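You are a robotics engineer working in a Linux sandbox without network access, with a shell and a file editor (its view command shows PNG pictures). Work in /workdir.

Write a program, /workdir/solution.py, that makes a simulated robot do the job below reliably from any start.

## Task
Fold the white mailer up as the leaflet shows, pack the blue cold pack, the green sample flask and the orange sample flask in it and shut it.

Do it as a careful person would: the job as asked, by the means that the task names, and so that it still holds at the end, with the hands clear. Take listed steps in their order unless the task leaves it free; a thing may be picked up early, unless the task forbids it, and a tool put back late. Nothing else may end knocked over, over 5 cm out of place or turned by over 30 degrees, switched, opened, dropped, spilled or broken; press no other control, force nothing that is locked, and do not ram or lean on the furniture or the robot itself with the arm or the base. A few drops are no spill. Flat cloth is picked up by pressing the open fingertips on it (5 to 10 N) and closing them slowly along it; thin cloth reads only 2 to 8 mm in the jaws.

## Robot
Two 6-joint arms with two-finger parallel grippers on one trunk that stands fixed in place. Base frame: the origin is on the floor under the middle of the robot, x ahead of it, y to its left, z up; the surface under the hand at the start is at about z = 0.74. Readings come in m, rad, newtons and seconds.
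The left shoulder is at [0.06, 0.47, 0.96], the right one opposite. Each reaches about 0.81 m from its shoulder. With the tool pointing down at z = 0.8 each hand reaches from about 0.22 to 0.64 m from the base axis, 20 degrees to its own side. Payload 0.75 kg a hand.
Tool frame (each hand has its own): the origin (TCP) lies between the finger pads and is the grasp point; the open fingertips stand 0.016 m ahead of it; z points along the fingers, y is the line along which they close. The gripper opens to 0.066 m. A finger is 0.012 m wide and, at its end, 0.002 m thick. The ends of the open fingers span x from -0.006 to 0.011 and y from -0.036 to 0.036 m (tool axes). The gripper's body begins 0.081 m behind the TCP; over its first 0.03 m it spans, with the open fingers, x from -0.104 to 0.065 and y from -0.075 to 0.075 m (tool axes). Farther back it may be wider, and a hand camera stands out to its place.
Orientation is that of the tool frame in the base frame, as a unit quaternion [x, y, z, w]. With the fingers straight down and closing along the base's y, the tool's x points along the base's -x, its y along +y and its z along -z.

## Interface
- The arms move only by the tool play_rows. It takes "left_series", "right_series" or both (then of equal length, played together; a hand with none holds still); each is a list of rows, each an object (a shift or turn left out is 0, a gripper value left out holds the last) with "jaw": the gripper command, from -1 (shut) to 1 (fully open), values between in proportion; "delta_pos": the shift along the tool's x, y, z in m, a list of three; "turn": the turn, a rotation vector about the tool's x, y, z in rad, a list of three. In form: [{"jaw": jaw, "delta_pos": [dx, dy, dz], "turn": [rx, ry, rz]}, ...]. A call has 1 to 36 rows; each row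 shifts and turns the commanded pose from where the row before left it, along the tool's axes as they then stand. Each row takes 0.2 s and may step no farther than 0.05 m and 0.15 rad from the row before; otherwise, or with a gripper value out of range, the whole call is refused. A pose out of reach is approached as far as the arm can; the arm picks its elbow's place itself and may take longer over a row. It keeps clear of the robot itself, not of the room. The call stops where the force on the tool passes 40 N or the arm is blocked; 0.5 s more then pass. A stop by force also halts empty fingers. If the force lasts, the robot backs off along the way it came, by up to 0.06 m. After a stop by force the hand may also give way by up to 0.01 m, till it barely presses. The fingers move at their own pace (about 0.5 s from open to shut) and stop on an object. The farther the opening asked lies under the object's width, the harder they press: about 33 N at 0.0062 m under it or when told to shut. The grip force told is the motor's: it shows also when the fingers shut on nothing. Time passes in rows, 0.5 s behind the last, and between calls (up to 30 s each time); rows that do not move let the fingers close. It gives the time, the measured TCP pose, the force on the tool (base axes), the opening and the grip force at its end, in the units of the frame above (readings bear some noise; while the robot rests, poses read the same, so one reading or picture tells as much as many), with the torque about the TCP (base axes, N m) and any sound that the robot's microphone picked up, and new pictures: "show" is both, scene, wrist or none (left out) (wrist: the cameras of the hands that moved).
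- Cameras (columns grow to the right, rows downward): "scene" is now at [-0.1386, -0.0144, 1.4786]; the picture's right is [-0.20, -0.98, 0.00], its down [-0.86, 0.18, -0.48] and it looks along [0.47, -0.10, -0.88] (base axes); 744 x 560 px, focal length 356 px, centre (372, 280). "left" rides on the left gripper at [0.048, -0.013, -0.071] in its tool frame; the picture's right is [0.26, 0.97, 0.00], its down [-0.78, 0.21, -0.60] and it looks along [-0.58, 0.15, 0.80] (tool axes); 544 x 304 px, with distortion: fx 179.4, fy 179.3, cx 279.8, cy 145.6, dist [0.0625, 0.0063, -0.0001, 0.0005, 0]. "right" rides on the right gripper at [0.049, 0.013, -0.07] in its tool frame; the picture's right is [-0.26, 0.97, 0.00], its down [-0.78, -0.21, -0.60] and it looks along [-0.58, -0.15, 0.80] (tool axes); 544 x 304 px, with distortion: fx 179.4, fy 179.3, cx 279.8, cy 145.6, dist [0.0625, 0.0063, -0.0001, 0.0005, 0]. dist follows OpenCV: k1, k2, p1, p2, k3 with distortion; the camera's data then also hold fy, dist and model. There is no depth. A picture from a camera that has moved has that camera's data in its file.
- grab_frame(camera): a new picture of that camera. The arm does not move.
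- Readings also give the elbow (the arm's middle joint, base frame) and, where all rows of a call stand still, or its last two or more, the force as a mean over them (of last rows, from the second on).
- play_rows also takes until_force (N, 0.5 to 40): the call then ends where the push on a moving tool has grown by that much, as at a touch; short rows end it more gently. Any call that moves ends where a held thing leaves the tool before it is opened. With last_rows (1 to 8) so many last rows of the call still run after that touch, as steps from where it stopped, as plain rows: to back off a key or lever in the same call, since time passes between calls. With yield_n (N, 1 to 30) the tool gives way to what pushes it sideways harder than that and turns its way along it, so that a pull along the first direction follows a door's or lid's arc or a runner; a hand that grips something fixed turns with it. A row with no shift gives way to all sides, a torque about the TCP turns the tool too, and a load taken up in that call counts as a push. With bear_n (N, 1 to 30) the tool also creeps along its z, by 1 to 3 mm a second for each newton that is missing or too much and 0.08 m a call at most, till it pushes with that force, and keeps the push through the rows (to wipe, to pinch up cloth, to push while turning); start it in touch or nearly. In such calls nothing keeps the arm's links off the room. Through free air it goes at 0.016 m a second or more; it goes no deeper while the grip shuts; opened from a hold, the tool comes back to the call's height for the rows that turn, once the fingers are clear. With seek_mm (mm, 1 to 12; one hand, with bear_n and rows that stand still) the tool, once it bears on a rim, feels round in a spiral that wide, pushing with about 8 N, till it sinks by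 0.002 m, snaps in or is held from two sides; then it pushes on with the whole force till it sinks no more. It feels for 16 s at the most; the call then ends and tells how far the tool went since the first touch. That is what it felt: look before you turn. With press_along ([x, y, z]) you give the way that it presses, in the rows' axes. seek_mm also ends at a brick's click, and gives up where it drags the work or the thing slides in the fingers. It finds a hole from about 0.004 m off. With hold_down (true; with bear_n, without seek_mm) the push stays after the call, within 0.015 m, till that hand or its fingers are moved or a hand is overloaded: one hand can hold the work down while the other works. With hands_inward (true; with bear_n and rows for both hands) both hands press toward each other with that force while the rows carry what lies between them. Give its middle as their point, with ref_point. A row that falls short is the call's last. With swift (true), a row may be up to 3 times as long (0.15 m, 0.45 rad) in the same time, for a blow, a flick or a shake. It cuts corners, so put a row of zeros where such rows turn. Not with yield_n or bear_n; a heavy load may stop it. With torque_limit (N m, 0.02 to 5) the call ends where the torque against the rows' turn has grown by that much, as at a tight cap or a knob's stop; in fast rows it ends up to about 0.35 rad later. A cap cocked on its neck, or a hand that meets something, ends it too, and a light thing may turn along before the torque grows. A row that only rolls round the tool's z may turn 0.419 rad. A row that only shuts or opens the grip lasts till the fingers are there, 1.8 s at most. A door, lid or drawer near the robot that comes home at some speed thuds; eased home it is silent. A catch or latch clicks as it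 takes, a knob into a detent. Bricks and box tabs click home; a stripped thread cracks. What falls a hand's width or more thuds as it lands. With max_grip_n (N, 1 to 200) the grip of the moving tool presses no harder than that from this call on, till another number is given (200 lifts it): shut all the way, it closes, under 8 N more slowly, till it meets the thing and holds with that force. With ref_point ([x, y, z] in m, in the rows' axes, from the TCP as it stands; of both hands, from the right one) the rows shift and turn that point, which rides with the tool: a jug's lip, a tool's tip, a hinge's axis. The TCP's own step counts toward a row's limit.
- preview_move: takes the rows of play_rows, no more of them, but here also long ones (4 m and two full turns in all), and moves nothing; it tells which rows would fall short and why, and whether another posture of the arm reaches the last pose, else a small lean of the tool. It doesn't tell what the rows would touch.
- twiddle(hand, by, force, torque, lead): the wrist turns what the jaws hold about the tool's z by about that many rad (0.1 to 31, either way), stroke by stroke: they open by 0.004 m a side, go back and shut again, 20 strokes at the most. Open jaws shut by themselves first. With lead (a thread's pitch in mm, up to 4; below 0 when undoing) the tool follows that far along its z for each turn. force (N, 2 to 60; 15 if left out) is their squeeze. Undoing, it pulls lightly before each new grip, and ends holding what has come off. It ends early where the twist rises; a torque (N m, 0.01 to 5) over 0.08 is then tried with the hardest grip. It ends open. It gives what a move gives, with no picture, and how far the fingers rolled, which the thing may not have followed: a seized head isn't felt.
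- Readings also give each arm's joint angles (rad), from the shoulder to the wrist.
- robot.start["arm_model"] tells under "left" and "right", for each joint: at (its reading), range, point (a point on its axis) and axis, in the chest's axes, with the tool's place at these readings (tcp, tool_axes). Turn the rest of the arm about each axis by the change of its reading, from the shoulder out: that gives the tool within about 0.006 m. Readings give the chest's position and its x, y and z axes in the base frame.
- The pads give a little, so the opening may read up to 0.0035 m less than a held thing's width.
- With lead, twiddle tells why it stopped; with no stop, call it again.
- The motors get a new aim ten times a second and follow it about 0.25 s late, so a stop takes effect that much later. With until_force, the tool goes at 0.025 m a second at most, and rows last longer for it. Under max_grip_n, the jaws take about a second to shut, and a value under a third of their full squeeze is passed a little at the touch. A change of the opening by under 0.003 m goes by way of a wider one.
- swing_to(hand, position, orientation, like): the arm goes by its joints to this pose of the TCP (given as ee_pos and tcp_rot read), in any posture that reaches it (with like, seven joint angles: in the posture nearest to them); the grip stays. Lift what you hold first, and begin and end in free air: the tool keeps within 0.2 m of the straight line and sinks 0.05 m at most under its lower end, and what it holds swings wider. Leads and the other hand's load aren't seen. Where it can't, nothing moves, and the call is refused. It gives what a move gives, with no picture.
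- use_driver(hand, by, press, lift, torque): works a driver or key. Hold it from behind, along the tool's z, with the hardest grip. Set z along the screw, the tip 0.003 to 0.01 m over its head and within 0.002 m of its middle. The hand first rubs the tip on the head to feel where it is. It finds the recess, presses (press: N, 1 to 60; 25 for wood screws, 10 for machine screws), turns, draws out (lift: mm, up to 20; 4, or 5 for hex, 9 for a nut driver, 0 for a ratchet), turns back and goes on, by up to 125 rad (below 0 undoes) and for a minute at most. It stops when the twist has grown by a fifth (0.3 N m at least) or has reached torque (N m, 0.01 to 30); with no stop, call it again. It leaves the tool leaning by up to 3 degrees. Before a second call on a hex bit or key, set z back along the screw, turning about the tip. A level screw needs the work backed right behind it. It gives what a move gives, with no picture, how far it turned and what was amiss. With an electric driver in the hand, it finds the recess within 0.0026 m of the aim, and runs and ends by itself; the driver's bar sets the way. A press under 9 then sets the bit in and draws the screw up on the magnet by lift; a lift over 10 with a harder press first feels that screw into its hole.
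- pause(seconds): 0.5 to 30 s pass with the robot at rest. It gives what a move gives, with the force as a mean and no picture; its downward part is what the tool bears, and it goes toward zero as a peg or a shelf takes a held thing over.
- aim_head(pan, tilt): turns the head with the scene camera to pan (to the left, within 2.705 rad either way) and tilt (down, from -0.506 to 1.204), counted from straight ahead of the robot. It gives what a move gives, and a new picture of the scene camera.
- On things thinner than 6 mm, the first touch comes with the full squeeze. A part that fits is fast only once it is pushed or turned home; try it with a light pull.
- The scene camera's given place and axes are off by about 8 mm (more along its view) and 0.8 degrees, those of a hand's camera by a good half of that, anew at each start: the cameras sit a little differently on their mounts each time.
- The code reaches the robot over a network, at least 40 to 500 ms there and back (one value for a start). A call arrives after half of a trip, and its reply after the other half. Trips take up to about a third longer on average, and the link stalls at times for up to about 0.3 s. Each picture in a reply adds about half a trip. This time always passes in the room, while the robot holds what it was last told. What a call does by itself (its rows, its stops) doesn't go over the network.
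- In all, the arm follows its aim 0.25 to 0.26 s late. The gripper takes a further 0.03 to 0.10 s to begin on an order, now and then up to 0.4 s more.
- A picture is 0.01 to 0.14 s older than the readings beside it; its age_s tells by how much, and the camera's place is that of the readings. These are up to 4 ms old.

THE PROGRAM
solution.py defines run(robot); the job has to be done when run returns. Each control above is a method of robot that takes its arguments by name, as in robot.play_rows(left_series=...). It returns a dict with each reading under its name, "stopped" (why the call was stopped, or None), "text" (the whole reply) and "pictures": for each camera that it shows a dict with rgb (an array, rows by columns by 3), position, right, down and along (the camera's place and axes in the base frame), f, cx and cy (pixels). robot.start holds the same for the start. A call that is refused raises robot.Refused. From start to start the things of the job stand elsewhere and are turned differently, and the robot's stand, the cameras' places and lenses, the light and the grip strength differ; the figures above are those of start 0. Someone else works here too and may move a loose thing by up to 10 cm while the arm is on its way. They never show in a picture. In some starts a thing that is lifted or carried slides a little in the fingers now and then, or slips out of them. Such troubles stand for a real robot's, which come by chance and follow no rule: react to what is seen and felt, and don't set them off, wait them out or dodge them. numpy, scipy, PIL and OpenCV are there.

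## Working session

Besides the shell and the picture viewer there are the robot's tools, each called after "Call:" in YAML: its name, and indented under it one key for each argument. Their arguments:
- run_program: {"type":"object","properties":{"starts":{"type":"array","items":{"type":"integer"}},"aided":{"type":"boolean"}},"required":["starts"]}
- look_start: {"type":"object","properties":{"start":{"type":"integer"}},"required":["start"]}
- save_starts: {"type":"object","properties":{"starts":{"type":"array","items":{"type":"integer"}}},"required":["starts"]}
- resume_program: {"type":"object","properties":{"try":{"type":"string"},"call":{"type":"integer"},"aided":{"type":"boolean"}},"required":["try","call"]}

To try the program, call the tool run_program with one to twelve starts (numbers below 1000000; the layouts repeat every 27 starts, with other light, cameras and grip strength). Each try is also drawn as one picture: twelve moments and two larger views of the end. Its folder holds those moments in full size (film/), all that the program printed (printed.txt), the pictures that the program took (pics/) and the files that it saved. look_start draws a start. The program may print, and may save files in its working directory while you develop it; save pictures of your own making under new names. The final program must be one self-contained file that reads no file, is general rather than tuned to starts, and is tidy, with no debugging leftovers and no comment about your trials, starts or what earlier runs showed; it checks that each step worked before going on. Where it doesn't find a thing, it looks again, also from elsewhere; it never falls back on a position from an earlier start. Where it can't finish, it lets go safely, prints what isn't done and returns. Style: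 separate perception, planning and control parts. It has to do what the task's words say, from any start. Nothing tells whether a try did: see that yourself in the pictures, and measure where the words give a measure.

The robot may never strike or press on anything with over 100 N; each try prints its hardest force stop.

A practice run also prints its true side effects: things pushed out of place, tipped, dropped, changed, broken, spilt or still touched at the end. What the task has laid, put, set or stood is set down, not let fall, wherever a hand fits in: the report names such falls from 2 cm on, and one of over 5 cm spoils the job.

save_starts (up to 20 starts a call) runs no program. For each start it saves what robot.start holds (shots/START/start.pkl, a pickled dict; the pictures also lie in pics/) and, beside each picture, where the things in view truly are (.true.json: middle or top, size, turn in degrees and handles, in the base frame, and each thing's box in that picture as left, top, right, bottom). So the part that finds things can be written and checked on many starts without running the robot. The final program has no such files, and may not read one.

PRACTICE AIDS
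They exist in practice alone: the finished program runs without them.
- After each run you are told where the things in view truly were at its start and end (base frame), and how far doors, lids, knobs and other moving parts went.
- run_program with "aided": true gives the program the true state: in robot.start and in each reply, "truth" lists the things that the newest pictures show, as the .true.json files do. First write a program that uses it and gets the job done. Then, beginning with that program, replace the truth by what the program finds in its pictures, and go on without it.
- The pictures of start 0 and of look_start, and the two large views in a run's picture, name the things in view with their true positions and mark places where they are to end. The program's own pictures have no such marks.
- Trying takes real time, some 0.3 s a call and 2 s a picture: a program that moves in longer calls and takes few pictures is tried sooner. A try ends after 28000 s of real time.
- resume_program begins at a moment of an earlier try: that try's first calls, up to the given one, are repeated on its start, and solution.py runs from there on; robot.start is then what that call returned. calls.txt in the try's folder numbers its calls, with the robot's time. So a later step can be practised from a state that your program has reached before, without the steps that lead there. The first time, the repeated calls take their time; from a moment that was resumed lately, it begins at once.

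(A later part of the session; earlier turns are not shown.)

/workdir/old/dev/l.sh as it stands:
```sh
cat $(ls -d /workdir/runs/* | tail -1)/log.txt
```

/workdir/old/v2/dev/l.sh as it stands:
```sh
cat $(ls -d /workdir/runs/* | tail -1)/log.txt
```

```bash
cd /workdir; head -c 29000 src/6_job.py
```

```text
# ----------------------------------------------------------------------------------------
# The job
# ----------------------------------------------------------------------------------------

FINISHED_WALL = {"outer": 90, "top": 89, "inner": 90, "front ear": 90, "back ear": 90}


def of_side(side, values):
    return {f"{side} {crease}": value for crease, value in values.items()}


class Bench:
    """What is known of the table, and the skills that all steps of the job share."""

    def __init__(self, robot):
        self.rig = Rig(robot)
        self.arms = self.rig.arms
        self.left, self.right = self.arms["left"], self.arms["right"]
        self.mailer, self.tracker, self.palettes = None, None, {}

    @property
    def place(self):
        return self.mailer.place

    def bodies(self):
        return self.left.parts() + self.right.parts()

    def expect(self, folds=(), place=None):
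        self.mailer = self.mailer.with_folds(dict(folds)).at(self.place if place is None else place)

    def look(self, doubts=(), slack=6):
        """Find the mailer's place and the folds in doubt; search farther if it is not where it was expected."""
        doubts, view = dict(doubts), self.rig.view("scene")
        seen, misfit = self.tracker.locate(view, self.bodies(), self.mailer, {"place": slack, **doubts})
        if misfit > 0.06:
            wide = {crease: 1.5 * doubt for crease, doubt in doubts.items()}
            rough = self.tracker.locate(view, self.bodies(), self.mailer, {"place": 45, **wide})[0]
            rough = self.tracker.locate(view, self.bodies(), rough, {"place": 15, **wide})[0]
            guess = self.mailer.with_folds({crease: rough.folds[crease] for crease in doubts}).at(rough.place)
            again = self.tracker.locate(view, self.bodies(), guess, doubts)
            seen, misfit = min((seen, misfit), again, key=lambda fit: fit[1])
        require(misfit < 0.3, "the mailer does not look as it should")
        self.expect({crease: seen.folds[crease] for crease in doubts}, seen.place)

    def space(self, arm, jaw):
        return Space(arm, self.right if arm is self.left else self.left, self.mailer, jaw)

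    def travel(self, arm, pose, jaw=None, within=None):
        """Bring a hand to a pose through free air."""
        for q in self.space(arm, max(arm.width, jaw or 0)).route(pose):
            arm.swing(q, jaw)
        arm.wait()
        self.rig.move(within)

    def rest(self, *arms):
        for arm in arms:
            if np.linalg.norm(gap(arm.goal, REST[arm.hand])) > 0.02:
                self.travel(arm, REST[arm.hand], OPEN)

    def views(self, arms):
        """Views of the table by camera: from the head, and then from elsewhere with the given free hands."""
        yield "scene", self.rig.view("scene")
        self.rest(*arms)
        yield "scene", self.rig.view("scene")
        for arm in arms:
            for pose in LOOKOUTS[arm.hand]:
                self.travel(arm, pose, OPEN)
                yield arm.hand, self.rig.view(arm.hand)
            self.rest(arm)

    def find(self, item):
        """Where an item lies on the table."""
        for camera, view in self.views([arm for arm in self.arms.values() if not arm.holds]):
            place = spot_item(view, self.palettes[camera], item)
            if place is not None:
                return place
        raise Trouble(f"{item.name} is not to be seen")

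    def confirm(self, arm, item, place, pose):
        """Look at an item from close above the pose meant for it. Gives its place, or None if it is gone."""
        self.travel(arm, shifted(pose, 0.06 * Z + 0.03 * unit(pose[:3, 0] * [1, 1, 0])), OPEN)
        near = spot_item(self.rig.view(arm.hand), self.palettes[arm.hand], item)
        return near if near is not None and np.linalg.norm((near - place)[:2]) < 0.02 else None

    def pinch(self, arm, what, thinnest=1.0, thickest=5.0, force=FULL_GRIP):
        arm.wait(2, SHUT)
        self.rig.act(max_grip_n=force)
        arm.holds = what
        self.check_grip(arm, thinnest, thickest)

    def check_grip(self, arm, thinnest=1.0, thickest=5.0):
        require(thinnest < arm.width < thickest, f"the {arm.hand} hand has no proper hold of {arm.holds}")

    def let_go(self, arm, back=0.06):
        """Ease off, open the jaws a little and draw the fingers back."""
        arm.bear(NONE).wait(1, min(arm.width + 25, OPEN))
        arm.holds, arm.pushing_point = None, TIP
        for way in (-arm.goal[:3, 2], Z):
            if arm.chain.joints(shifted(arm.goal, back * way), arm.goal_q)[1] < MM:
                arm.shift(back * way)
                break
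        self.rig.act(max_grip_n=FULL_GRIP)

    def stand_clear(self):
        """Let go of everything, whatever state the hands are in, and bring them to rest."""
        for arm in self.arms.values():
            arm.drop_rows()
        for step in (self.let_go, self.rest):
            for arm in self.arms.values():
                for _ in range(2):
                    try:
                        step(arm)
                        break
                    except Trouble:
                        arm.drop_rows()


class Job(Bench):
    """The steps of the job. Each takes the holds that it needs, so that it can be begun afresh."""

    def __init__(self, robot):
        super().__init__(robot)
        self.loose, self.handled, self.flicks = [], [], 0

    def steps(self):
        return [("find the flat mailer", self.survey),
                ("make room for the folding", self.make_room),
                ("fold up the back wall", self.fold_back),
                ("fold up the front wall", self.fold_front),
                ("fold the left wall over its ears", self.fold_left_wall),
                ("fold the right wall over its ears", self.fold_right_wall),
                *((f"pack {item.name}", lambda item=item: self.pack(item)) for item in ITEMS),
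                ("fold the lid's wings", self.fold_wings),
                ("tuck the flap in and shut the lid", self.shut)]

    def attempt(self, step):
        """Do a step, beginning afresh after trouble. Returns the last trouble if it never worked."""
        for tries in range(4):
            try:
                if tries and self.tracker:
                    self.look({crease: 20 for crease in self.loose}, slack=15)
                return step()
            except Trouble as trouble:
                complaint = trouble
                self.stand_clear()
        return complaint

    def run(self):
        steps = self.steps()
        for index, (_, step) in enumerate(steps):
            complaint = self.attempt(step)
            if complaint:
                print(f"Stopped, since {complaint}. Not done:", "; ".join(name for name, _ in steps[index:]))
                return
        print("The mailer is folded, packed and shut.")

    def survey(self):
        """Find the flat blank, and true up the arms and the scene camera against it."""
        rig, self.mailer, self.tracker = self.rig, None, None
        self.rest(self.left, self.right)
        sightings = (spot_blank(view) for _, view in self.views([self.right]))
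        place = next((place for place, match in sightings if match > 0.45), None)
        require(place is not None, "the flat mailer is not to be seen")
        self.rest(self.right)
        view = rig.view("scene")
        survey = Survey({hand: arm.chain for hand, arm in self.arms.items()}, rig.mounts, view.pose, place)
        survey.add("scene", None, *sight_on_blank(view, place, (6, 4, 3, 2, 2))[:2])
        for arm in self.arms.values():
            sights = []
            for pose in SURVEY_POSES[arm.hand]:
                self.travel(arm, pose)
                view = rig.view(arm.hand)
                view.pose, knowledge, count = sight_on_blank(view, survey.place, (25, 25, 16, 16, 10, 6, 4, 3, 3))
                if count > 70:
                    sights.append((count, Palette(view, Mailer(survey.place))))
                    survey.add(arm.hand, arm.q, view.pose, knowledge)
            require(len(sights) > 2, f"the {arm.hand} hand's camera does not find the flat mailer")
            self.palettes[arm.hand] = max(sights, key=lambda sight: sight[0])[1]
            self.rest(arm)
        rig.scene_pose, self.mailer = survey.scene_pose, Mailer(survey.place)
        view = rig.view("scene")
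        self.palettes["scene"] = Palette(view, self.mailer)
        tracker = Tracker(view, self.bodies(), self.palettes["scene"], self.mailer)
        seen, misfit = tracker.locate(view, self.bodies(), self.mailer, {})
        require(misfit < 0.05 and close_to(seen.place, self.place, 5, 2), "the flat mailer has been moved")
        self.tracker = tracker

    def drag(self, item, to, enough):
        """Draw an item along the table under two fingertips till enough(place) holds. Returns its place."""
        for _ in range(6):
            place = self.find(item)
            if enough(place):
                return place
            for arm in sorted(self.arms.values(), key=lambda arm: np.linalg.norm(place[:2] - arm.chain.shoulder[:2])):
                poses = self.space(arm, 28).drag(place[:2], np.array(to))
                if poses:
                    break
            require(poses, f"{item.name} lies out of reach")
            self.rest(self.right if arm is self.left else self.left)
            near = self.confirm(arm, item, place, poses[0])
            if near is not None:
                first = shifted(poses[0], (near - place) * [1, 1, 0])
                arm.line(shifted(first, 8 * MM * Z), jaw=28)
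                self.rig.move(within=4)
                self.rig.press(arm.line(first, 0.04).bear(-4 * Z), 8)
                arm.line(poses[1], 0.08).bear(NONE).shift(0.06 * Z)
                self.rig.act()
            self.rest(arm)
        raise Trouble(f"{item.name} would not be drawn aside")

    def make_room(self):
        for item in ITEMS:
            self.drag(item, PARKING[item], lambda place: np.linalg.norm(place[:2] - PARKING[item]) < 0.015
                      or not in_the_way(item, place, self.mailer))

    def bring_blank(self):
        """The right hand draws the flat blank into place, and stays on it to hold it down."""
        right = self.right
        self.look()
        self.travel(right, over(self.place, 15, -20, 60, 90), OPEN)
        self.look()
        right.line(over(self.place, 15, -20, 15, 90)).line(over(self.place, 15, -20, 3, 90), 0.05)
        self.rig.press(right.bear(-8 * Z, rows=2), 10)
        for _ in range(4):
            if close_to(self.place, BACK_PLACE, 15, 5):
                break
            right.line(moved(self.place, BACK_PLACE) @ right.goal, 0.06)
            self.rig.act()
            self.expect(place=(self.place + 3 * np.array(BACK_PLACE)) / 4)
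            self.look(slack=15)
        self.rig.press(right, 17)
        self.look()

    def feel_table(self, pose, force):
        """Set the left hand's outer fingertip down on the table. Returns the height that it reads there."""
        left = self.left
        left.line(shifted(pose, 6 * MM * Z))
        self.rig.move(within=3)
        left.pushing_point = fingertip(1)
        self.rig.press(left.line(pose, 0.04).bear(-4 * Z), force, 2.5)
        return (carry(left.pose, fingertip(1))[2] - TABLE) / MM

    def flick_left_end(self, lift):
        """Lift the blank's left end by friction and lower it again: its crease then leaves a gap under it."""
        left, place, inward = self.left, self.place, axis(self.place, -Y)
        self.travel(left, at_left_end(place, 0, 6.5, 40), OPEN)
        floor = self.feel_table(at_left_end(place, 0, 6.5, 0), 9)
        left.line(at_left_end(place, 0, 0, floor), 0.04, push=left.push + 7 * inward)
        self.rig.act()
        for start, end in ((0, lift), (lift, lift / 4)):
            for fold in between(start, end, int(abs(end - start) / 4) + 1):
                left.line(at_left_end(place, fold, 0, floor), push=5 * turn(np.cross(inward, Z), -fold) @ inward)
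            self.rig.act()
        left.line(at_left_end(place, fold, 2.5, floor), push=NONE, rows=3)
        left.line(at_left_end(place, fold, 10.5, floor), 0.05)
        self.rig.act()

    def take_handle(self):
        """Get a finger under the blank's left end and pinch it."""
        left = self.left
        if left.holds == "the blank's end":
            return
        flat = self.mailer.folds["left outer"] + self.mailer.folds["left top"] + self.mailer.folds["left inner"] < 15
        if flat:
            self.bring_blank()
            self.flicks += 1
            self.flick_left_end(4 + 4 * self.flicks)
            self.look()
        else:
            self.travel(left, under_left_end(self.place, 265, 50, 28), OPEN)
        place, inward = self.place, axis(self.place, -Y)
        floor = self.feel_table(under_left_end(place, 257, 0, 28), 8)
        for pose, push in ((under_left_end(place, 246, floor, 28), left.push + 3 * inward),
                           (under_left_end(place, 243, 12, 36), 2 * inward), (handle_grip(place, 42), inward)):
            left.line(pose, 0.04, push=push)
            self.rig.act()
        left.pushing_point, self.loose = TIP, list(HANDLE_FOLDS)
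        self.pinch(left.wait(1, 33).bear(NONE), "the blank's end")
        self.expect(HANDLE_FOLDS)
        if flat:
            self.let_go(self.right, 0.08)
        left.line(handle_grip(place))

    def slide_by_handle(self, to):
        self.left.line(shifted(handle_grip(to), 4 * MM * Z), 0.08, push=NONE).line(handle_grip(to))
        self.rig.act()
        self.check_grip(self.left)
        self.expect(place=to)
        self.look(dict.fromkeys(HANDLE_FOLDS, 10), slack=10)
        require(close_to(self.place, to, 25, 9), "the blank has slipped in the fingers")

    def fold_back(self):
        left, right = self.left, self.right
        self.take_handle()
        self.slide_by_handle(BACK_PLACE)
        fold = self.mailer.folds["back"]
        if fold < 15:
            fold = 15
            self.travel(right, shifted(under_lid(self.place, fold, 110), 0.04 * Z), SHUT)
            left.line(tipped(BACK_PLACE, -134, -16) @ handle_grip(BACK_PLACE), 0.08)
            self.rig.act()
            self.check_grip(left)
            right.line(under_lid(self.place, fold, 60)).line(under_lid(self.place, fold))
            self.rig.move()
        else:
            fold = min(fold - 10, 85)
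            self.travel(right, under_lid(self.place, fold, 70), SHUT)
            right.line(under_lid(self.place, fold))
            self.rig.move()
        left.line(handle_grip(BACK_PLACE), 0.08, push=-5 * Z)
        self.rig.act()
        self.loose = [*HANDLE_FOLDS, "back", "lid"]
        self.expect({"back": 50})
        sweep = [[(under_lid(self.place, fold), SHUT) for fold in between(start, end, 6)]
                 for start, end in itertools.pairwise(np.linspace(fold, 100, 4))]
        self.rig.follow(right, sweep, 0.15)
        self.expect({"back": 93, "lid": 7})
        self.look({"back": 12, "lid": 8}, slack=10)
        require(self.mailer.folds["back"] > 70, "the back wall did not rise")
        self.overbend_back()
        self.expect({"back": 90, "lid": -5, "left back ear": -30, "right back ear": -30})
        self.look({"back": 10, "lid": 4, "left back ear": 8, "right back ear": 8}, slack=12)
        require(self.mailer.folds["back"] > 76, "the back wall does not stay up")

    def overbend_back(self):
        """Press the back wall far down over the floor, since its crease springs back by a third."""
        right, place = self.right, self.place
        self.rig.follow(right, [[(on_back_wall(place, fold), SHUT) for fold in (115, 128, 142)]], 0.15)
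        for _ in range(10):
            more = np.clip(0.85 * (25 - right.force[2]), -12, 16) * right.goal[:3, 2]
            right.bear(right.push + more, rows=2).wait(2)
            self.rig.act()
            if right.tip[2] < TABLE + 25 * MM:
                break
        right.bear(NONE, rows=2)
        self.rig.follow(right, [[(on_back_wall(place, fold), SHUT) for fold in (128, 110, 90, 75)]], 0.15)

    def fold_front(self):
        left, right = self.left, self.right
        if self.mailer.folds["front"] > 25:
            return self.take_front()
        self.take_handle()
        self.travel(right, over(self.place, 40, -240, 190, 60), OPEN)
        self.slide_by_handle(FRONT_PLACE)
        place = self.place
        above, *way_in = way_to_front(place)
        self.travel(right, over(place, -80, -170, 200, 90, 20), OPEN)
        left.line(tipped(FRONT_PLACE, 59, 25) @ handle_grip(FRONT_PLACE), 0.08)
        self.rig.follow(right, [[(above, OPEN)]], 0.15)
        self.check_grip(left)
        self.rig.follow(right, [[(pose, OPEN) for pose in way_in]], 0.15)
        self.loose = [*HANDLE_FOLDS, "back", "front"]
        self.pinch(right.wait(1, 33), "the front wall")
        for start, end in itertools.pairwise([(30, 25), (45, 18), (65, 10), (92, 0)]):
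            for fold, tip in between(start, end, 4):
                right.line(front_grip(place, fold, tip))
                left.line(tipped(FRONT_PLACE, 59, tip) @ handle_grip(FRONT_PLACE))
                keep_in_step(left, right)
            self.rig.act()
        self.expect({"front": 90})
        left.bear(-4 * Z)
        self.rig.act()
        right.wait(1, SHUT).line(front_grip(place, 92, lean=20), rows=6)
        self.rig.act(max_grip_n=4)
        self.pinch(right, "the front wall")
        self.let_go(left, 0.045)
        self.settle_front()

    def settle_front(self):
        self.right.bear(-8 * Z, rows=2)
        self.rig.act()
        self.expect({"front": 90})
        self.look({"front": 5, "back": 6, "left inner": 15}, slack=10)
        self.check_grip(self.right)
        require(self.mailer.folds["front"] > 78, "the front wall does not stand")

    def take_front(self):
        """Pinch the front wall, which has sprung back, and hold it upright again."""
        right = self.right
        if right.holds == "the front wall":
            return
        grip = front_grip(self.place, 92, lean=20)
        outside = shifted(grip, axis(self.place, -0.024 * X))
        self.travel(right, shifted(outside, -0.06 * grip[:3, 2]), OPEN)
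        self.rig.follow(right, [[(outside, OPEN)], [(grip, 30)]], 0.05)
        self.pinch(right, "the front wall")
        self.settle_front()

    def fold_ears(self, side):
        arm = self.arms[side]
        for stroke in EAR_STROKES[side]:
            start, strokes = ear_stroke(self.place, SIDES[side], *stroke)
            self.travel(arm, start, SHUT)
            self.rig.follow(arm, strokes)
            self.expect({f"{side} {'back' if stroke[0] > 0 else 'front'} ear": 75})

    def check_ears(self, side):
        ears = of_side(side, {"front ear": 25, "back ear": 25})
        self.look({**ears, "back": 6, f"{side} inner": 12})
        require(min(self.mailer.folds[ear] for ear in ears) > 40, f"a {side} ear is not folded in")

    def roll_wall(self, side):
        """Roll a raised side wall over its ears and down, till its tabs take in the floor."""
        arm, sign = self.arms[side], SIDES[side]
        self.rig.follow(arm, wall_strokes(self.place, sign, WALL_ROLLING), 0.06)
        self.expect(of_side(side, {"outer": 90, "top": 75, "inner": 85, "front ear": 90, "back ear": 90}))
        self.look({"back": 4})
        self.rig.follow(arm, wall_strokes(self.place, sign, WALL_SEATING), 0.05)
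        clicks = self.rig.clicks
        arm.wait(4, SHUT)
        self.rig.act(max_grip_n=5)
        for squeeze in (10, 13):
            if self.rig.clicks == clicks:
                arm.wait(1, SHUT).shift(22 * MM * Z, speed=0.02)
                self.rig.act(max_grip_n=squeeze)
                arm.wait(1, SHUT).shift(-22 * MM * Z, speed=0.015)
                self.rig.act(max_grip_n=4)
        arm.wait(2, 45).shift(0.09 * Z)
        self.rig.act(max_grip_n=FULL_GRIP)
        self.expect(of_side(side, FINISHED_WALL))
        self.check_wall(side)
        ridge = over(self.place, -5, sign * 88.5, 77, 180)
        arm.line(shifted(ridge, 23 * MM * Z), jaw=SHUT).line(shifted(ridge, 9 * MM * Z), 0.05)
        self.rig.move(within=2)
        self.rig.press(arm.line(ridge, 0.03), 24)
        arm.bear(NONE).shift(0.03 * Z)
        self.rig.act()
        self.check_wall(side)

    def check_wall(self, side):
        self.look(of_side(side, {"outer": 12, "top": 12, "inner": 12}))
        require(self.mailer.folds[f"{side} outer"] > 78, f"the {side} wall has sprung back")
        self.expect(of_side(side, FINISHED_WALL))

    def fold_left_wall(self):
        left, right = self.left, self.right
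        self.take_front()
        self.loose = ["front", "back", *of_side("left", FINISHED_WALL)]
        if self.mailer.folds["left outer"] < 30:
            self.slide_by_front(FRONT_PLACE)
            self.fold_ears("left")
            (start,), *approach = wall_strokes(self.place, 1, WALL_APPROACH)
            self.travel(left, *start)
            self.check_ears("left")
            raising = wall_strokes(self.place, 1, WALL_APPROACH[1:] + WALL_RAISING + WALL_RAISED["left"])
        else:
            raising = wall_strokes(self.place, 1, WALL_RAISING[1:] + WALL_RAISED["left"])
            self.travel(left, *raising[0][0])
        upright = right.goal
        right.line(about(spot(self.place, -59, 0, 1.5), axis(self.place, Y), -6) @ upright, rows=3)
        self.rig.follow(left, raising)
        right.line(upright, rows=3)
        self.rig.act()
        self.expect(of_side("left", {"outer": 68, "top": 8, "inner": 20}))
        self.look(of_side("left", {"outer": 12, "top": 12, "inner": 15}))
        require(self.mailer.folds["left outer"] > 50, "the left wall did not rise")
        self.slide_by_front(LEFT_WALL_PLACE, left)
        self.rig.follow(left, back_righting(self.place))
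        self.expect({"back": 88})
        self.look({"back": 5, **of_side("left", {"outer": 12, "top": 12, "inner": 15})})
        self.roll_wall("left")

    def slide_by_front(self, to, *along):
        """Slide the mailer by its front wall, while the other hand may go along with it."""
        right, push = self.right, self.right.push
        for _ in range(2):
            if close_to(self.place, to, 20, 6):
                return
            motion = moved(self.place, to)
            right.bear(0.4 * push)
            for arm in (right, *along):
                arm.wait(1 - len(arm.rows)).line(motion @ arm.goal, 0.06)
            right.bear(push)
            self.rig.act()
            self.check_grip(right)
            self.expect(place=to)
            self.look(slack=12)

    def take_wall(self, side):
        """Grip a finished side wall from above."""
        arm = self.arms[side]
        if arm.holds != f"the {side} wall":
            self.travel(arm, wall_grip(self.place, SIDES[side], 105), 40)
            self.look()
            arm.line(wall_grip(self.place, SIDES[side], 95)).line(wall_grip(self.place, SIDES[side]), 0.08)
            self.rig.move(within=3)
            self.pinch(arm, f"the {side} wall", 5, 14, force=20)

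    def slide_by_wall(self, side, to, push=NONE):
        arm, grip = self.arms[side], wall_grip(to, SIDES[side])
        arm.shift(3 * MM * Z, push=NONE).line(shifted(grip, 3 * MM * Z), 0.09).line(grip, push=push)
        self.rig.act()
        self.check_grip(arm, 5, 14)
        self.expect(place=to)
        self.look(slack=10)
        require(close_to(self.place, to, 20, 8), "the box has slipped in the fingers")

    def fold_right_wall(self):
        left, right = self.left, self.right
        self.take_wall("left")
        self.loose = list(of_side("right", FINISHED_WALL))
        if right.holds:
            self.let_go(right)
            self.travel(right, shifted(right.goal, 0.03 * Z - 0.1 * Y))
        if self.mailer.folds["right outer"] < 30:
            self.slide_by_wall("left", RIGHT_EARS_PLACE, -5 * Z)
            self.fold_ears("right")
            self.travel(right, *wall_strokes(RIGHT_WALL_PLACE, -1, WALL_APPROACH)[0][0])
            self.slide_by_wall("left", RIGHT_WALL_PLACE)
            self.check_ears("right")
            level = left.goal
            left.line(about(spot(RIGHT_WALL_PLACE, 0, 95, 0), axis(RIGHT_WALL_PLACE, X), -8) @ level, rows=3)
            self.rig.act()
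            self.rig.follow(right, wall_strokes(self.place, -1, WALL_APPROACH[1:]), 0.1)
            left.line(level, push=-5 * Z, rows=4)
            raising = wall_strokes(self.place, -1, WALL_RAISING + WALL_RAISED["right"])
        else:
            self.slide_by_wall("left", RIGHT_WALL_PLACE, -5 * Z)
            raising = wall_strokes(self.place, -1, WALL_RAISING[1:] + WALL_RAISED["right"])
            self.travel(right, *raising[0][0])
        self.rig.follow(right, raising)
        self.expect(of_side("right", {"outer": 82, "top": 3, "inner": 3}))
        self.look(of_side("right", {"outer": 12, "top": 12, "inner": 12}))
        require(self.mailer.folds["right outer"] > 60, "the right wall did not rise")
        self.roll_wall("right")
        self.expect({"front": 84, "back": 86.5})
        self.let_go(left, 0.07)
        self.rest(left)

    def bring_box(self, to):
        self.look()
        if not close_to(self.place, to, 20, 8):
            self.take_wall("right")
            self.slide_by_wall("right", to)
            self.let_go(self.right, 0.08)

    def pack(self, item):
        box_place, v, base = BERTHS[item]
        self.loose = ["lid"]
        self.bring_box(box_place)
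        if item in self.handled and self.is_packed(item):
            return
        self.pick_up(item)
        try:
            self.set_in(item, v, base)
        except Trouble:
            self.put_down(item)
            raise
        require(self.is_packed(item), f"{item.name} is not in the box")

    def pick_up(self, item):
        right = self.right
        for _ in range(3):
            place = self.drag(item, PICKING[item], lambda place: self.space(right, OPEN).grasp(place) is not None)
            heading = self.space(right, OPEN).grasp(place)
            near = self.confirm(right, item, place, hand_pose([*place[:2], TABLE + 18 * MM], heading))
            if near is not None:
                break
        require(near is not None, f"{item.name} is not where it seemed to be")
        grip = hand_pose([*near[:2], TABLE + 5 * MM], heading + wrap(near[2] - heading, 180))
        right.line(shifted(grip, 23 * MM * Z))
        self.rig.move(within=2)
        right.line(grip, 0.06)
        self.rig.act()
        self.handled.append(item)
        self.pinch(right, item, item.width / MM - 6, item.width / MM + 4, force=15)

    def set_in(self, item, v, base):
        """Carry the held item over the box and lower it till it lies."""
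        right, width = self.right, item.width / MM
        self.look()
        self.travel(right, over(self.place, -2, v, 104, 180), within=2)
        self.check_grip(right, width - 6, width + 4)
        self.rig.lower(right, over(self.place, 1, v, base + 3, 180))
        self.check_grip(right, width - 6, width + 4)
        require(right.tip[2] < TABLE + 50 * MM, f"{item.name} does not go into the box")
        right.wait(2, width + 6).line(over(self.place, 1, v, 110, 180), 0.1)
        right.holds = None
        self.rig.act(max_grip_n=FULL_GRIP)

    def put_down(self, item):
        """Lay an item that is still in the fingers back on the table."""
        right = self.right
        right.drop_rows()
        if right.width > item.width / MM / 2:
            down = hand_pose([*PICKING[item], TABLE + 4 * MM], 130)
            self.travel(right, shifted(down, 0.06 * Z))
            self.rig.lower(right, down)

    def is_packed(self, item):
        self.travel(self.right, over(self.place, -5, 20, 125, 180), OPEN)
        return shows_in_box(self.rig.view("right"), self.palettes["right"], item, self.mailer)

    def fold_wings(self):
        """Each wing is creased flat against the lid while the other hand holds the lid."""
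        left, right = self.left, self.right
        self.loose = ["lid", "left wing", "right wing"]
        self.bring_box(LID_PLACE)
        grip = beside_lid(self.mailer, -1, 1.5, 70, SHUT, 60, 45)
        self.travel(right, shifted(grip, -0.085 * grip[:3, 2]), 50)
        self.look({"lid": 4})
        self.rig.follow(right, [[(beside_lid(self.mailer, -1, 1.5, 70, SHUT, 60, 45), 50)]], 0.1)
        self.pinch(right, "the lid", 1, 10)
        for side, sign in SIDES.items():
            arm = self.arms[side]
            if arm.holds:
                self.let_go(arm, 0.09)
            self.travel(arm, shifted(beside_lid(self.mailer, sign, *WING_SWEEP[0][0]), 0.02 * Z), SHUT)
            self.look({"lid": 3})
            self.rig.follow(arm, wing_strokes(self.mailer, sign, WING_SWEEP))
            self.rig.follow(arm, wing_strokes(self.mailer, sign, WING_CREASE), 0.04)
            arm.holds = f"the {side} wing"
            
```

```bash
cd /workdir; tail -c 2600 src/6_job.py; cat dev/h2.py dev/l.sh dev/mk.sh; nproc
```

```text
({"lid": 3})
            self.rig.follow(arm, wing_strokes(self.mailer, sign, WING_SWEEP))
            self.rig.follow(arm, wing_strokes(self.mailer, sign, WING_CREASE), 0.04)
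            arm.holds = f"the {side} wing"
            self.expect({f"{side} wing": 172})
            self.check_grip(arm, 4.5, 12)
        for side in ("right", "left"):
            arm = self.arms[side]
            self.rig.follow(arm, wing_strokes(self.mailer, SIDES[side], WING_RELEASE), 0.06)
            arm.holds = None
            self.expect({f"{side} wing": 100})
            arm.shift(0.04 * SIDES[side] * Y)
            self.rig.move()

    def shut(self):
        left, right = self.left, self.right
        self.loose = ["lid", "flap"]
        self.travel(left, on_left_wall(self.place, 110), OPEN)
        self.look({"lid": 4, "flap": 6})
        left.line(on_left_wall(self.place, 86), 0.05)
        self.rig.move(within=2)
        self.rig.press(left.line(on_left_wall(self.place, 77), 0.03).bear(-8 * Z), 18)
        self.crease_flap()
        tuck, shut = tucking(self.mailer)
        self.travel(right, shifted(tuck[0][0][0], 0.03 * Z), OPEN)
        self.rig.follow(right, tuck, 0.06, rows=2)
        left.bear(NONE).shift(0.05 * Z + 0.04 * Y)
        self.expect({"lid": 91, "flap": 88, "left wing": 92, "right wing": 92})
        self.rig.follow(right, shut, 0.06, rows=2)
        self.rig.press(right, 12)
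        right.bear(NONE).shift(0.06 * Z, speed=0.03)
        self.rig.act()
        self.rest(left, right)
        self.look({"lid": 15, "flap": 15})
        require(self.mailer.folds["lid"] > 84, "the lid does not stay shut")

    def crease_flap(self):
        right, mailer = self.right, self.mailer
        first = mailer.folds["flap"]
        self.travel(right, shifted(flap_grip(mailer, first), axis(self.place, -0.13 * Y)), 50)
        self.rig.follow(right, [[(flap_grip(mailer, first), 50)]], 0.15)
        self.pinch(right, "the flap")
        for start, end in itertools.pairwise(np.linspace(first, 112, 4)):
            for fold in between(start, end, 4):
                right.line(flap_grip(mailer, fold), push=axis(self.place, X) * np.interp(fold, (0, 20, 110), (0, 1.2, 3)))
            self.rig.act()
        for fold in between(112, 58, 4):
            right.line(flap_grip(mailer, fold), push=NONE)
        self.rig.act()
        self.check_grip(right)
        right.wait(1, 30).line(flap_grip(mailer, 58, 85))
        right.holds = None
        self.rig.act()
        self.expect({"flap": 58})
        self.look({"lid": 3, "flap": 5})


def run(robot):
    Job(robot).run()


# ------------------------------------------------------------------ dev harness
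import sys, os, pickle, time, glob, traceback
np.set_printoptions(precision=1, suppress=True, linewidth=220)
SHORT={'front wall':'F','back wall':'B','left front ear':'LFe','right front ear':'RFe','left back ear':'LBe','right back ear':'RBe','left outer wall':'Lo','left wall top':'Lt','left inner wall':'Li','right outer wall':'Ro','right wall top':'Rt','right inner wall':'Ri','lid':'lid','left lid wing':'Lw','right lid wing':'Rw','tuck flap':'flap'}
LONG={'F':'front','B':'back','LFe':'left front ear','RFe':'right front ear','LBe':'left back ear','RBe':'right back ear','Lo':'left outer','Lt':'left top','Li':'left inner','Ro':'right outer','Rt':'right top','Ri':'right inner','lid':'lid','Lw':'left wing','Rw':'right wing','flap':'flap'}
ABBR={v:k for k,v in LONG.items()}
PIV={'left outer wall':(0,93),'right outer wall':(0,-93),'back wall':(59,0),'front wall':(-59,0)}
def tplace(r):
    T={t['name']:t for t in r.get('truth',[])}
    if 'white mailer' not in T: return None
    m=T['white mailer']; A=[(0,0)]; B=[m['centre'][:2]]
    for k,v in PIV.items():
        if 'white mailer '+k in T: A.append(v); B.append(T['white mailer '+k]['pivot'][:2])
    A=np.array(A)*MM; B=np.array(B); a=A-A.mean(0); b=B-B.mean(0)
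    yaw=np.degrees(np.arctan2((a[:,0]*b[:,1]-a[:,1]*b[:,0]).sum(),(a*b).sum())) if len(A)>2 else wrap(m['yaw']+90)
    return np.r_[B.mean(0)-turn(Z,yaw)[:2,:2]@A.mean(0),yaw]
def tang(r):
    T={t['name']:t for t in r.get('truth',[])}
    return {v:T['white mailer '+k]['now'] for k,v in SHORT.items() if 'white mailer '+k in T}
def pl(p): return '-' if p is None else f'({p[0]*1e3:.0f} {p[1]*1e3:.0f} {p[2]:.1f})'
class H: job=None; n=0; last={}; t=0; out=None; gauge=None; watch=(); stage=''; t0=time.time(); px=None
def log(*a): print(*a,file=H.out,flush=True)
def gauged(p):
    if p is None or H.gauge is None: return p
    T=H.gauge@on_table(p); return np.r_[T[:2,3],bearing(T[:,0])]
def where(depth=2):
    fs=[f for f in traceback.extract_stack()[:-1] if f.name in JOBFN]
    return '>'.join(f.name for f in fs[-depth:])
def tstr(r):
    p=tplace(r); T={t['name']:t for t in r.get('truth',[])}
    return pl(gauged(p))+(f" tilt {T['white mailer']['tilt']}" if p is not None and T['white mailer']['tilt']>1 else '')+''.join(f' {k}={v:.0f}' for k,v in tang(r).items() if abs(v)>=1.5)
class Proxy:
    def __init__(s,robot): s._r=robot; s.start=robot.start; s.Refused=robot.Refused
    def __getattr__(s,name):
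        f=getattr(s._r,name)
        def call(**k):
            job=H.job; w=where(); watch=name=='play_rows' and any(x in where(9).split('>') for x in H.watch)
            r=f(**k,**({'show':'scene'} if watch else {})); H.n+=1; H.last=r; H.t=r.get('time_s',H.t)
            if name=='play_rows' and job:
                o=f"  #{H.n} {w}"; P=gauged(tplace(r)) if watch else None
                if P is None and job.mailer: P=job.place
                inb=(lambda p:(carry(inverse(on_table(P)),p)*1e3).round().astype(int)) if P is not None else (lambda p:((p-TABLE*Z)*1e3).round().astype(int))
                for h,a in job.arms.items():
                    if h+'_series' in k:
                        a.take(r); o+=f" {h[0].upper()}{len(k[h+'_series'])} {inb(a.tip)} e{inb(a.tip)-inb(carry(a.goal,TIP))} F{a.force.round().astype(int)} w{a.width:.1f}"
                extra=[l[:150] for l in r['text'].split('\n') if any(x in l for x in ('heard','out of reach'))]
                if r.get('stopped'): extra.append(r['stopped'][:110])
                log(re.sub(' +',' ',o).replace('[ ','['),tstr(r) if watch else '',*(['!!']+extra if extra else []))
            if r.get('pictures') and job:
                for c,p in r['pictures'].items():
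                    pose=job.rig.scene_pose if c=='scene' else job.arms[c].pose@job.rig.mounts[c]
                    pickle.dump(dict(n=H.n,cam=c,pic=p,pose=pose,truth=r.get('truth'),arms={h:(a.pose,a.width*MM,a.q) for h,a in job.arms.items()},gauge=H.gauge,
                        mailer=job.mailer and (job.place,job.mailer.folds)),open(f'shot{H.n:03d}_{c}.pkl','wb'))
            return r
        return call
JOBFN={k for c in (Bench,Job) for k in vars(c)}-{'run','attempt','__init__'}
class Pk(pickle.Pickler):
    def persistent_id(s,o):
        if isinstance(o,Proxy): return 'robot'
        if isinstance(o,Item): return 'item:'+o.name
        if isinstance(o,type) and globals().get(o.__name__) is o and o.__module__==Job.__module__: return 'cls:'+o.__name__
class Up(pickle.Unpickler):
    def persistent_load(s,i):
        return H.px if i=='robot' else globals()[i[4:]] if i[:4]=='cls:' else next(x for x in ITEMS if x.name==i[5:])
def checkpoint(job,index):
    r=job.rig.robot.pause(seconds=.5)
    with open(f'ck{H.n:03d}.pkl','wb') as f: Pk(f).dump(dict(job=job,index=index,n=H.n,gauge=H.gauge))
    pickle.dump(np.r_[r['left_ee_pos'],r['right_ee_pos'],r['time_s']*1e-4],open(f'key{H.n:03d}.pkl','wb'))
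def _wrap(cls,name):
    def deco(g):
        f=getattr(cls,name); setattr(cls,name,lambda s,*a,**k: g(f,s,*a,**k))
    return deco
@_wrap(Tracker,'locate')
def _(f,s,*a):
    r=f(s,*a); H.misfits=getattr(H,'misfits',[])+[round(r[1],3)]; return r
@_wrap(Bench,'look')
def _(f,job,doubts=(),**k):
    H.misfits=[]
    try: f(job,doubts,**k)
    finally:
        p=gauged(tplace(H.last)); A=tang(H.last)
        log(f'L #{H.n} t{H.t:.0f} {where(3).replace(">look","")}',pl(job.place),'err',pl(None if p is None else job.place-p),*[f"{ABBR[c]}={job.mailer.folds[c]:.0f}/{A.get(ABBR[c],np.nan):.0f}" for c in dict(doubts)],'mis',*H.misfits,'|',
            *[f'{k}={v:.0f}' for k,v in A.items() if LONG[k] not in dict(doubts) and abs(v-job.mailer.folds[LONG[k]])>4])
_spot=spot_item
def spot_item(view,palette,item,*a):
    r=_spot(view,palette,item,*a); t=[t for t in H.last.get('truth',[]) if t['name'] in item.name]; p=gauged([*t[0]['centre'][:2],t[0]['yaw']]) if t else None
    log(f'I #{H.n}',item.name.split()[1],list(H.last.get('pictures',[])),pl(r),'true',pl(p),t[0]['tilt'] if t else ''); return r
_require=require
def require(c,complaint):
    if not c: log(f'T #{H.n} TROUBLE {where(4)}: {complaint}')
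    _require(c,complaint)
@_wrap(Space,'route')
def _(f,s,pose):
    t=time.time(); r=f(s,pose); qs=[s.arm.goal_q]+r; ends=[(at[:3,3],s._rooms(at)) for at in (s.arm.goal,pose)]; lack=max(s._lack(a,b,ends) for a,b in zip(qs,qs[1:]))
    if lack>.004 or len(r)>1: log(('R ' if lack>.01 else '  ')+f'route {where()} {s.arm.hand} legs {len(r)} lack {lack*1e3:.0f} ends {[round(e[1][0]*1e3) for e in ends]} {time.time()-t:.1f}s')
    return r
def dev(robot,stop=None,watch=(),tries=4,n=None):
    H.out=open('log.txt','w'); H.px=Proxy(robot); H.watch=watch; first=0; s=robot.start
    if s['time_s']>5:
        key=np.r_[s['left_ee_pos'],s['right_ee_pos'],s['time_s']*1e-4]
        d,f=min((np.linalg.norm(pickle.load(open(f,'rb'))-key),f) for f in glob.glob('/workdir/runs/*/key*.pkl'))
        ck=Up(open(f.replace('key','ck'),'rb')).load(); job,first,H.n,H.gauge=ck['job'],ck['index'],ck['n'],ck['gauge']; log('S resumed',f,round(d,4))
        for a in job.arms.values(): a.take(s)
    else: job=Job(H.px)
    H.job=job; steps=job.steps(); stop=first+n if n else stop
    for i,(name,step) in list(enumerate(steps))[first:stop]:
        if i>first: checkpoint(job,i)
        log(f'S ck#{H.n} t{H.t:.0f} real {time.time()-H.t0:.0f} step {i}: {name}')
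        count=[0]
        def once():
            count[0]+=1
            if count[0]>tries: raise StopIteration
            return step()
        try: c=job.attempt(once)
        except StopIteration: c='gave up'
        except Exception: log('T CRASH',traceback.format_exc()); return
        if i==0 and not c and tplace(H.last) is not None: H.gauge=on_table(job.place)@inverse(on_table(tplace(H.last))); log('S blank',pl(job.place),'true',pl(tplace(H.last)))
        if c: log('T FAILED',name,c); print('FAILED',name,c); return
    if stop: checkpoint(job,stop)
    job.rig.view('scene'); log(f'S END ck#{H.n-1} t{H.t:.0f} real {time.time()-H.t0:.0f}',tstr(H.last))
# usage: sh dev/l.sh [run number] [grep pattern]
d=$(ls -d /workdir/runs/$1* | tail -1); echo $d; grep -E "${2:-^[A-Z]|!!}" $d/log.txt | sed "s,fold_,,g;s, sample flask,,;s,stopped in row.*passed its limit at,STOP,;s,(the readings.*,,;s,stopped in row.*as much as was asked.*,TOUCH,;s, hand out of reach. approached as far as the arm can: row [0-9]*,,;s,_wall,W,g" | cut -c1-${3:-170}
# usage: sh dev/mk.sh "args of dev()"   |  sh dev/mk.sh final
cd /workdir
if [ "$1" = final ]; then cat src/[0-9]*_*.py > solution.py; else
cat src/[0-9]*_*.py dev/h2.py > solution.py; printf "def run(robot): dev(robot,$1)\n" >> solution.py; fi
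n=$(ls -d runs/* | tail -1 | sed 's/runs.//;s/_.*//'); cp solution.py tmp/hist/sol_after_$n.py; python3 -m py_compile solution.py
2
```

```bash
cd /workdir; sh dev/l.sh 097_start5 'fold_ears|fold_left_wall|^S' 200 | head -60
```

```text
/workdir/runs/097_start5
S ck#0 t0 real 1 step 0: find the flat mailer
S blank (252 -188 12.1) true (253 -186 12.0)
S ck#28 t73 real 68 step 1: make room for the folding
S ck#46 t102 real 98 step 2: fold up the back wall
S ck#117 t229 real 255 step 3: fold up the front wall
S ck#136 t263 real 294 step 4: fold the left wall over its ears
 #137 ears>travel L14 [-89 183 69] e[-1 1 1] F[0 3 -2] w0.0 
 #138 leftW>ears L5 [-88 125 25] e[0 3 -3] F[-3 9 3] w0.0 
 #139 leftW>ears L9 [-17 98 24] e[-1 3 -4] F[-7 11 3] w0.0 
 #140 leftW>ears L5 [-28 57 26] e[10 5 -2] F[-5 14 4] w0.0 
 #141 leftW>ears L9 [-11 162 65] e[1 1 -3] F[6 -10 -5] w0.0 
 #142 ears>travel L4 [99 174 67] e[2 3 0] F[-9 8 3] w0.0 
 #143 leftW>ears L5 [97 112 28] e[0 1 1] F[-10 11 5] w0.0 
 #144 leftW>ears L6 [50 133 23] e[1 1 -4] F[10 -9 -6] w0.0 
 #145 leftW>ears L6 [20 92 25] e[4 3 -2] F[-6 11 4] w0.0 
 #146 leftW>ears L7 [19 176 65] e[0 -1 -2] F[7 -7 -4] w0.0 
  route ears>travel left legs 2 lack 0 ends [40, 40] 0.1s
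 #147 ears>travel L14 [44 190 82] e[-1 -1 0] F[-4 6 3] w0.0 
 #148 leftW>ears L5 [45 132 41] e[0 1 -1] F[-4 10 3] w0.0 
 #149 leftW>ears L6 [21 92 30] e[5 5 0] F[-4 13 5] w0.0 
 #150 leftW>ears L4 [34 56 26] e[0 2 -4] F[-8 17 4] w0.0 
 #151 leftW>ears L10 [15 167 74] e[2 1 -2] F[4 -10 -4] w0.0 
 #152 leftW>travel L12 [-8 276 131] e[2 1 1] F[7 -6 -3] w0.0 
L #153 t300 leftW>check_ears (334 -187 -2.3) err (2 -1 -0.5) LFe=76/63 LBe=74/nan B=79/79 Li=6/21 mis 0.0 | RBe=-27
 #154 leftW L8 [-10 273 15] e[0 -2 0] F[-6 2 5] w0.0 R8 [-63 -58 38] e[-2 -7 -6] F[6 3 1] w1.8 
 #155 leftW L3 [-4 237 14] e[6 9 -1] F[-7 16 7] w0.0 
 #156 leftW L2 [-3 220 36] e[7 5 0] F[0 5 -4] w0.0 
 #157 leftW L3 [-8 188 52] e[2 3 0] F[-4 8 -1] w0.0 
 #158 leftW L2 [-5 167 51] e[5 7 -3] F[-5 12 3] w0.0 
 #159 leftW L2 [-6 146 54] e[4 5 -1] F[-4 9 4] w0.0 
 #160 leftW L3 [-8 126 65] e[2 3 -2] F[-6 11 3] w0.0 
 #161 leftW L4 [-12 129 89] e[-2 2 -6] F[0 0 -5] w0.0 
 #162 leftW R3 [-61 -59 38] e[-5 -8 -5] F[-7 -3 12] w1.6 
L #163 t315 leftW (334 -187 -4.2) err (2 -1 -0.9) Lo=-7/2 Lt=23/3 Li=45/56 mis 0.063 0.0 0.0 0.0 | LFe=64
T #163 TROUBLE leftW: the left wall did not rise
 #170 leftW>take_front R7 [-82 -61 41] e[0 -3 -2] F[-2 -2 3] w65.8 
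 #171 leftW>take_front R3 [-58 -61 42] e[0 -3 -1] F[-6 -3 2] w30.1 
L #174 t344 leftW>take_front>settle_front (384 -187 1.2) err (-1 -2 0.0) F=79/78 B=77/80 Li=48/nan mis 0.0 | LFe=64 RBe=-28
 #175 leftW>slide_by_front R6 [-111 -48 53] e[17 0 10] F[10 2 13] w3.5 
L #176 t347 leftW>slide_by_front (343 -181 0.1) err (-0 -1 0.1) mis 0.0 | LFe=64 RBe=-28
 #177 ears>travel L11 [-88 181 65] e[0 -1 -3] F[0 -3 4] w0.0 
 #178 leftW>ears L5 [-88 123 27] e[0 1 -1] F[-3 9 2] w0.0 
 #179 leftW>ears L9 [-14 97 26] e[2 2 -2] F[-4 9 3] w0.0 
 #180 leftW>ears L5 [-33 55 26] e[5 3 -2] F[-3 11 3] w0.0 
 #181 leftW>ears L9 [-12 161 66] e[0 0 -2] F[5 -10 -5] w0.0 
  route ears>travel left legs 2 lack 1 ends [19, 27] 0.2s
 #182 ears>travel L8 [97 172 67] e[0 1 0] F[-8 6 4] w0.0 
 #183 leftW>ears L5 [94 109 24] e[-3 -2 -3] F[-10 11 4] w0.0 
 #184 leftW>ears L6 [58 136 23] e[9 4 -4] F[11 -8 -6] w0.0 
 #185 leftW>ears L6 [35 100 28] e[19 11 1] F[-5 19 9] w0.0 
 #186 leftW>ears L7 [20 176 64] e[1 -1 -3] F[6 -8 -6] w0.0 
  route ears>travel left legs 2 lack 0 ends [1, 13] 0.3s
 #187 ears>travel L15 [45 191 80] e[0 0 -2] F[0 2 1] w0.0 
 #188 leftW>ears L5 [46 132 40] e[1 1 -2] F[-4 10 3] w0.0 
 #189 leftW>ears L6 [19 90 27] e[3 3 -3] F[-5 14 3] w0.0 
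 #190 leftW>ears L4 [32 55 28] e[-2 1 -2] F[-9 15 4] w0.0 
 #191 leftW>ears L10 [15 167 75] e[2 1 -1] F[4 -11 -5] w0.0 
  route leftW>travel left legs 2 lack 0 ends [24, 40] 0.2s
 #192 leftW>travel L14 [-10 275 131] e[0 0 1] F[5 -6 -4] w0.0 
```

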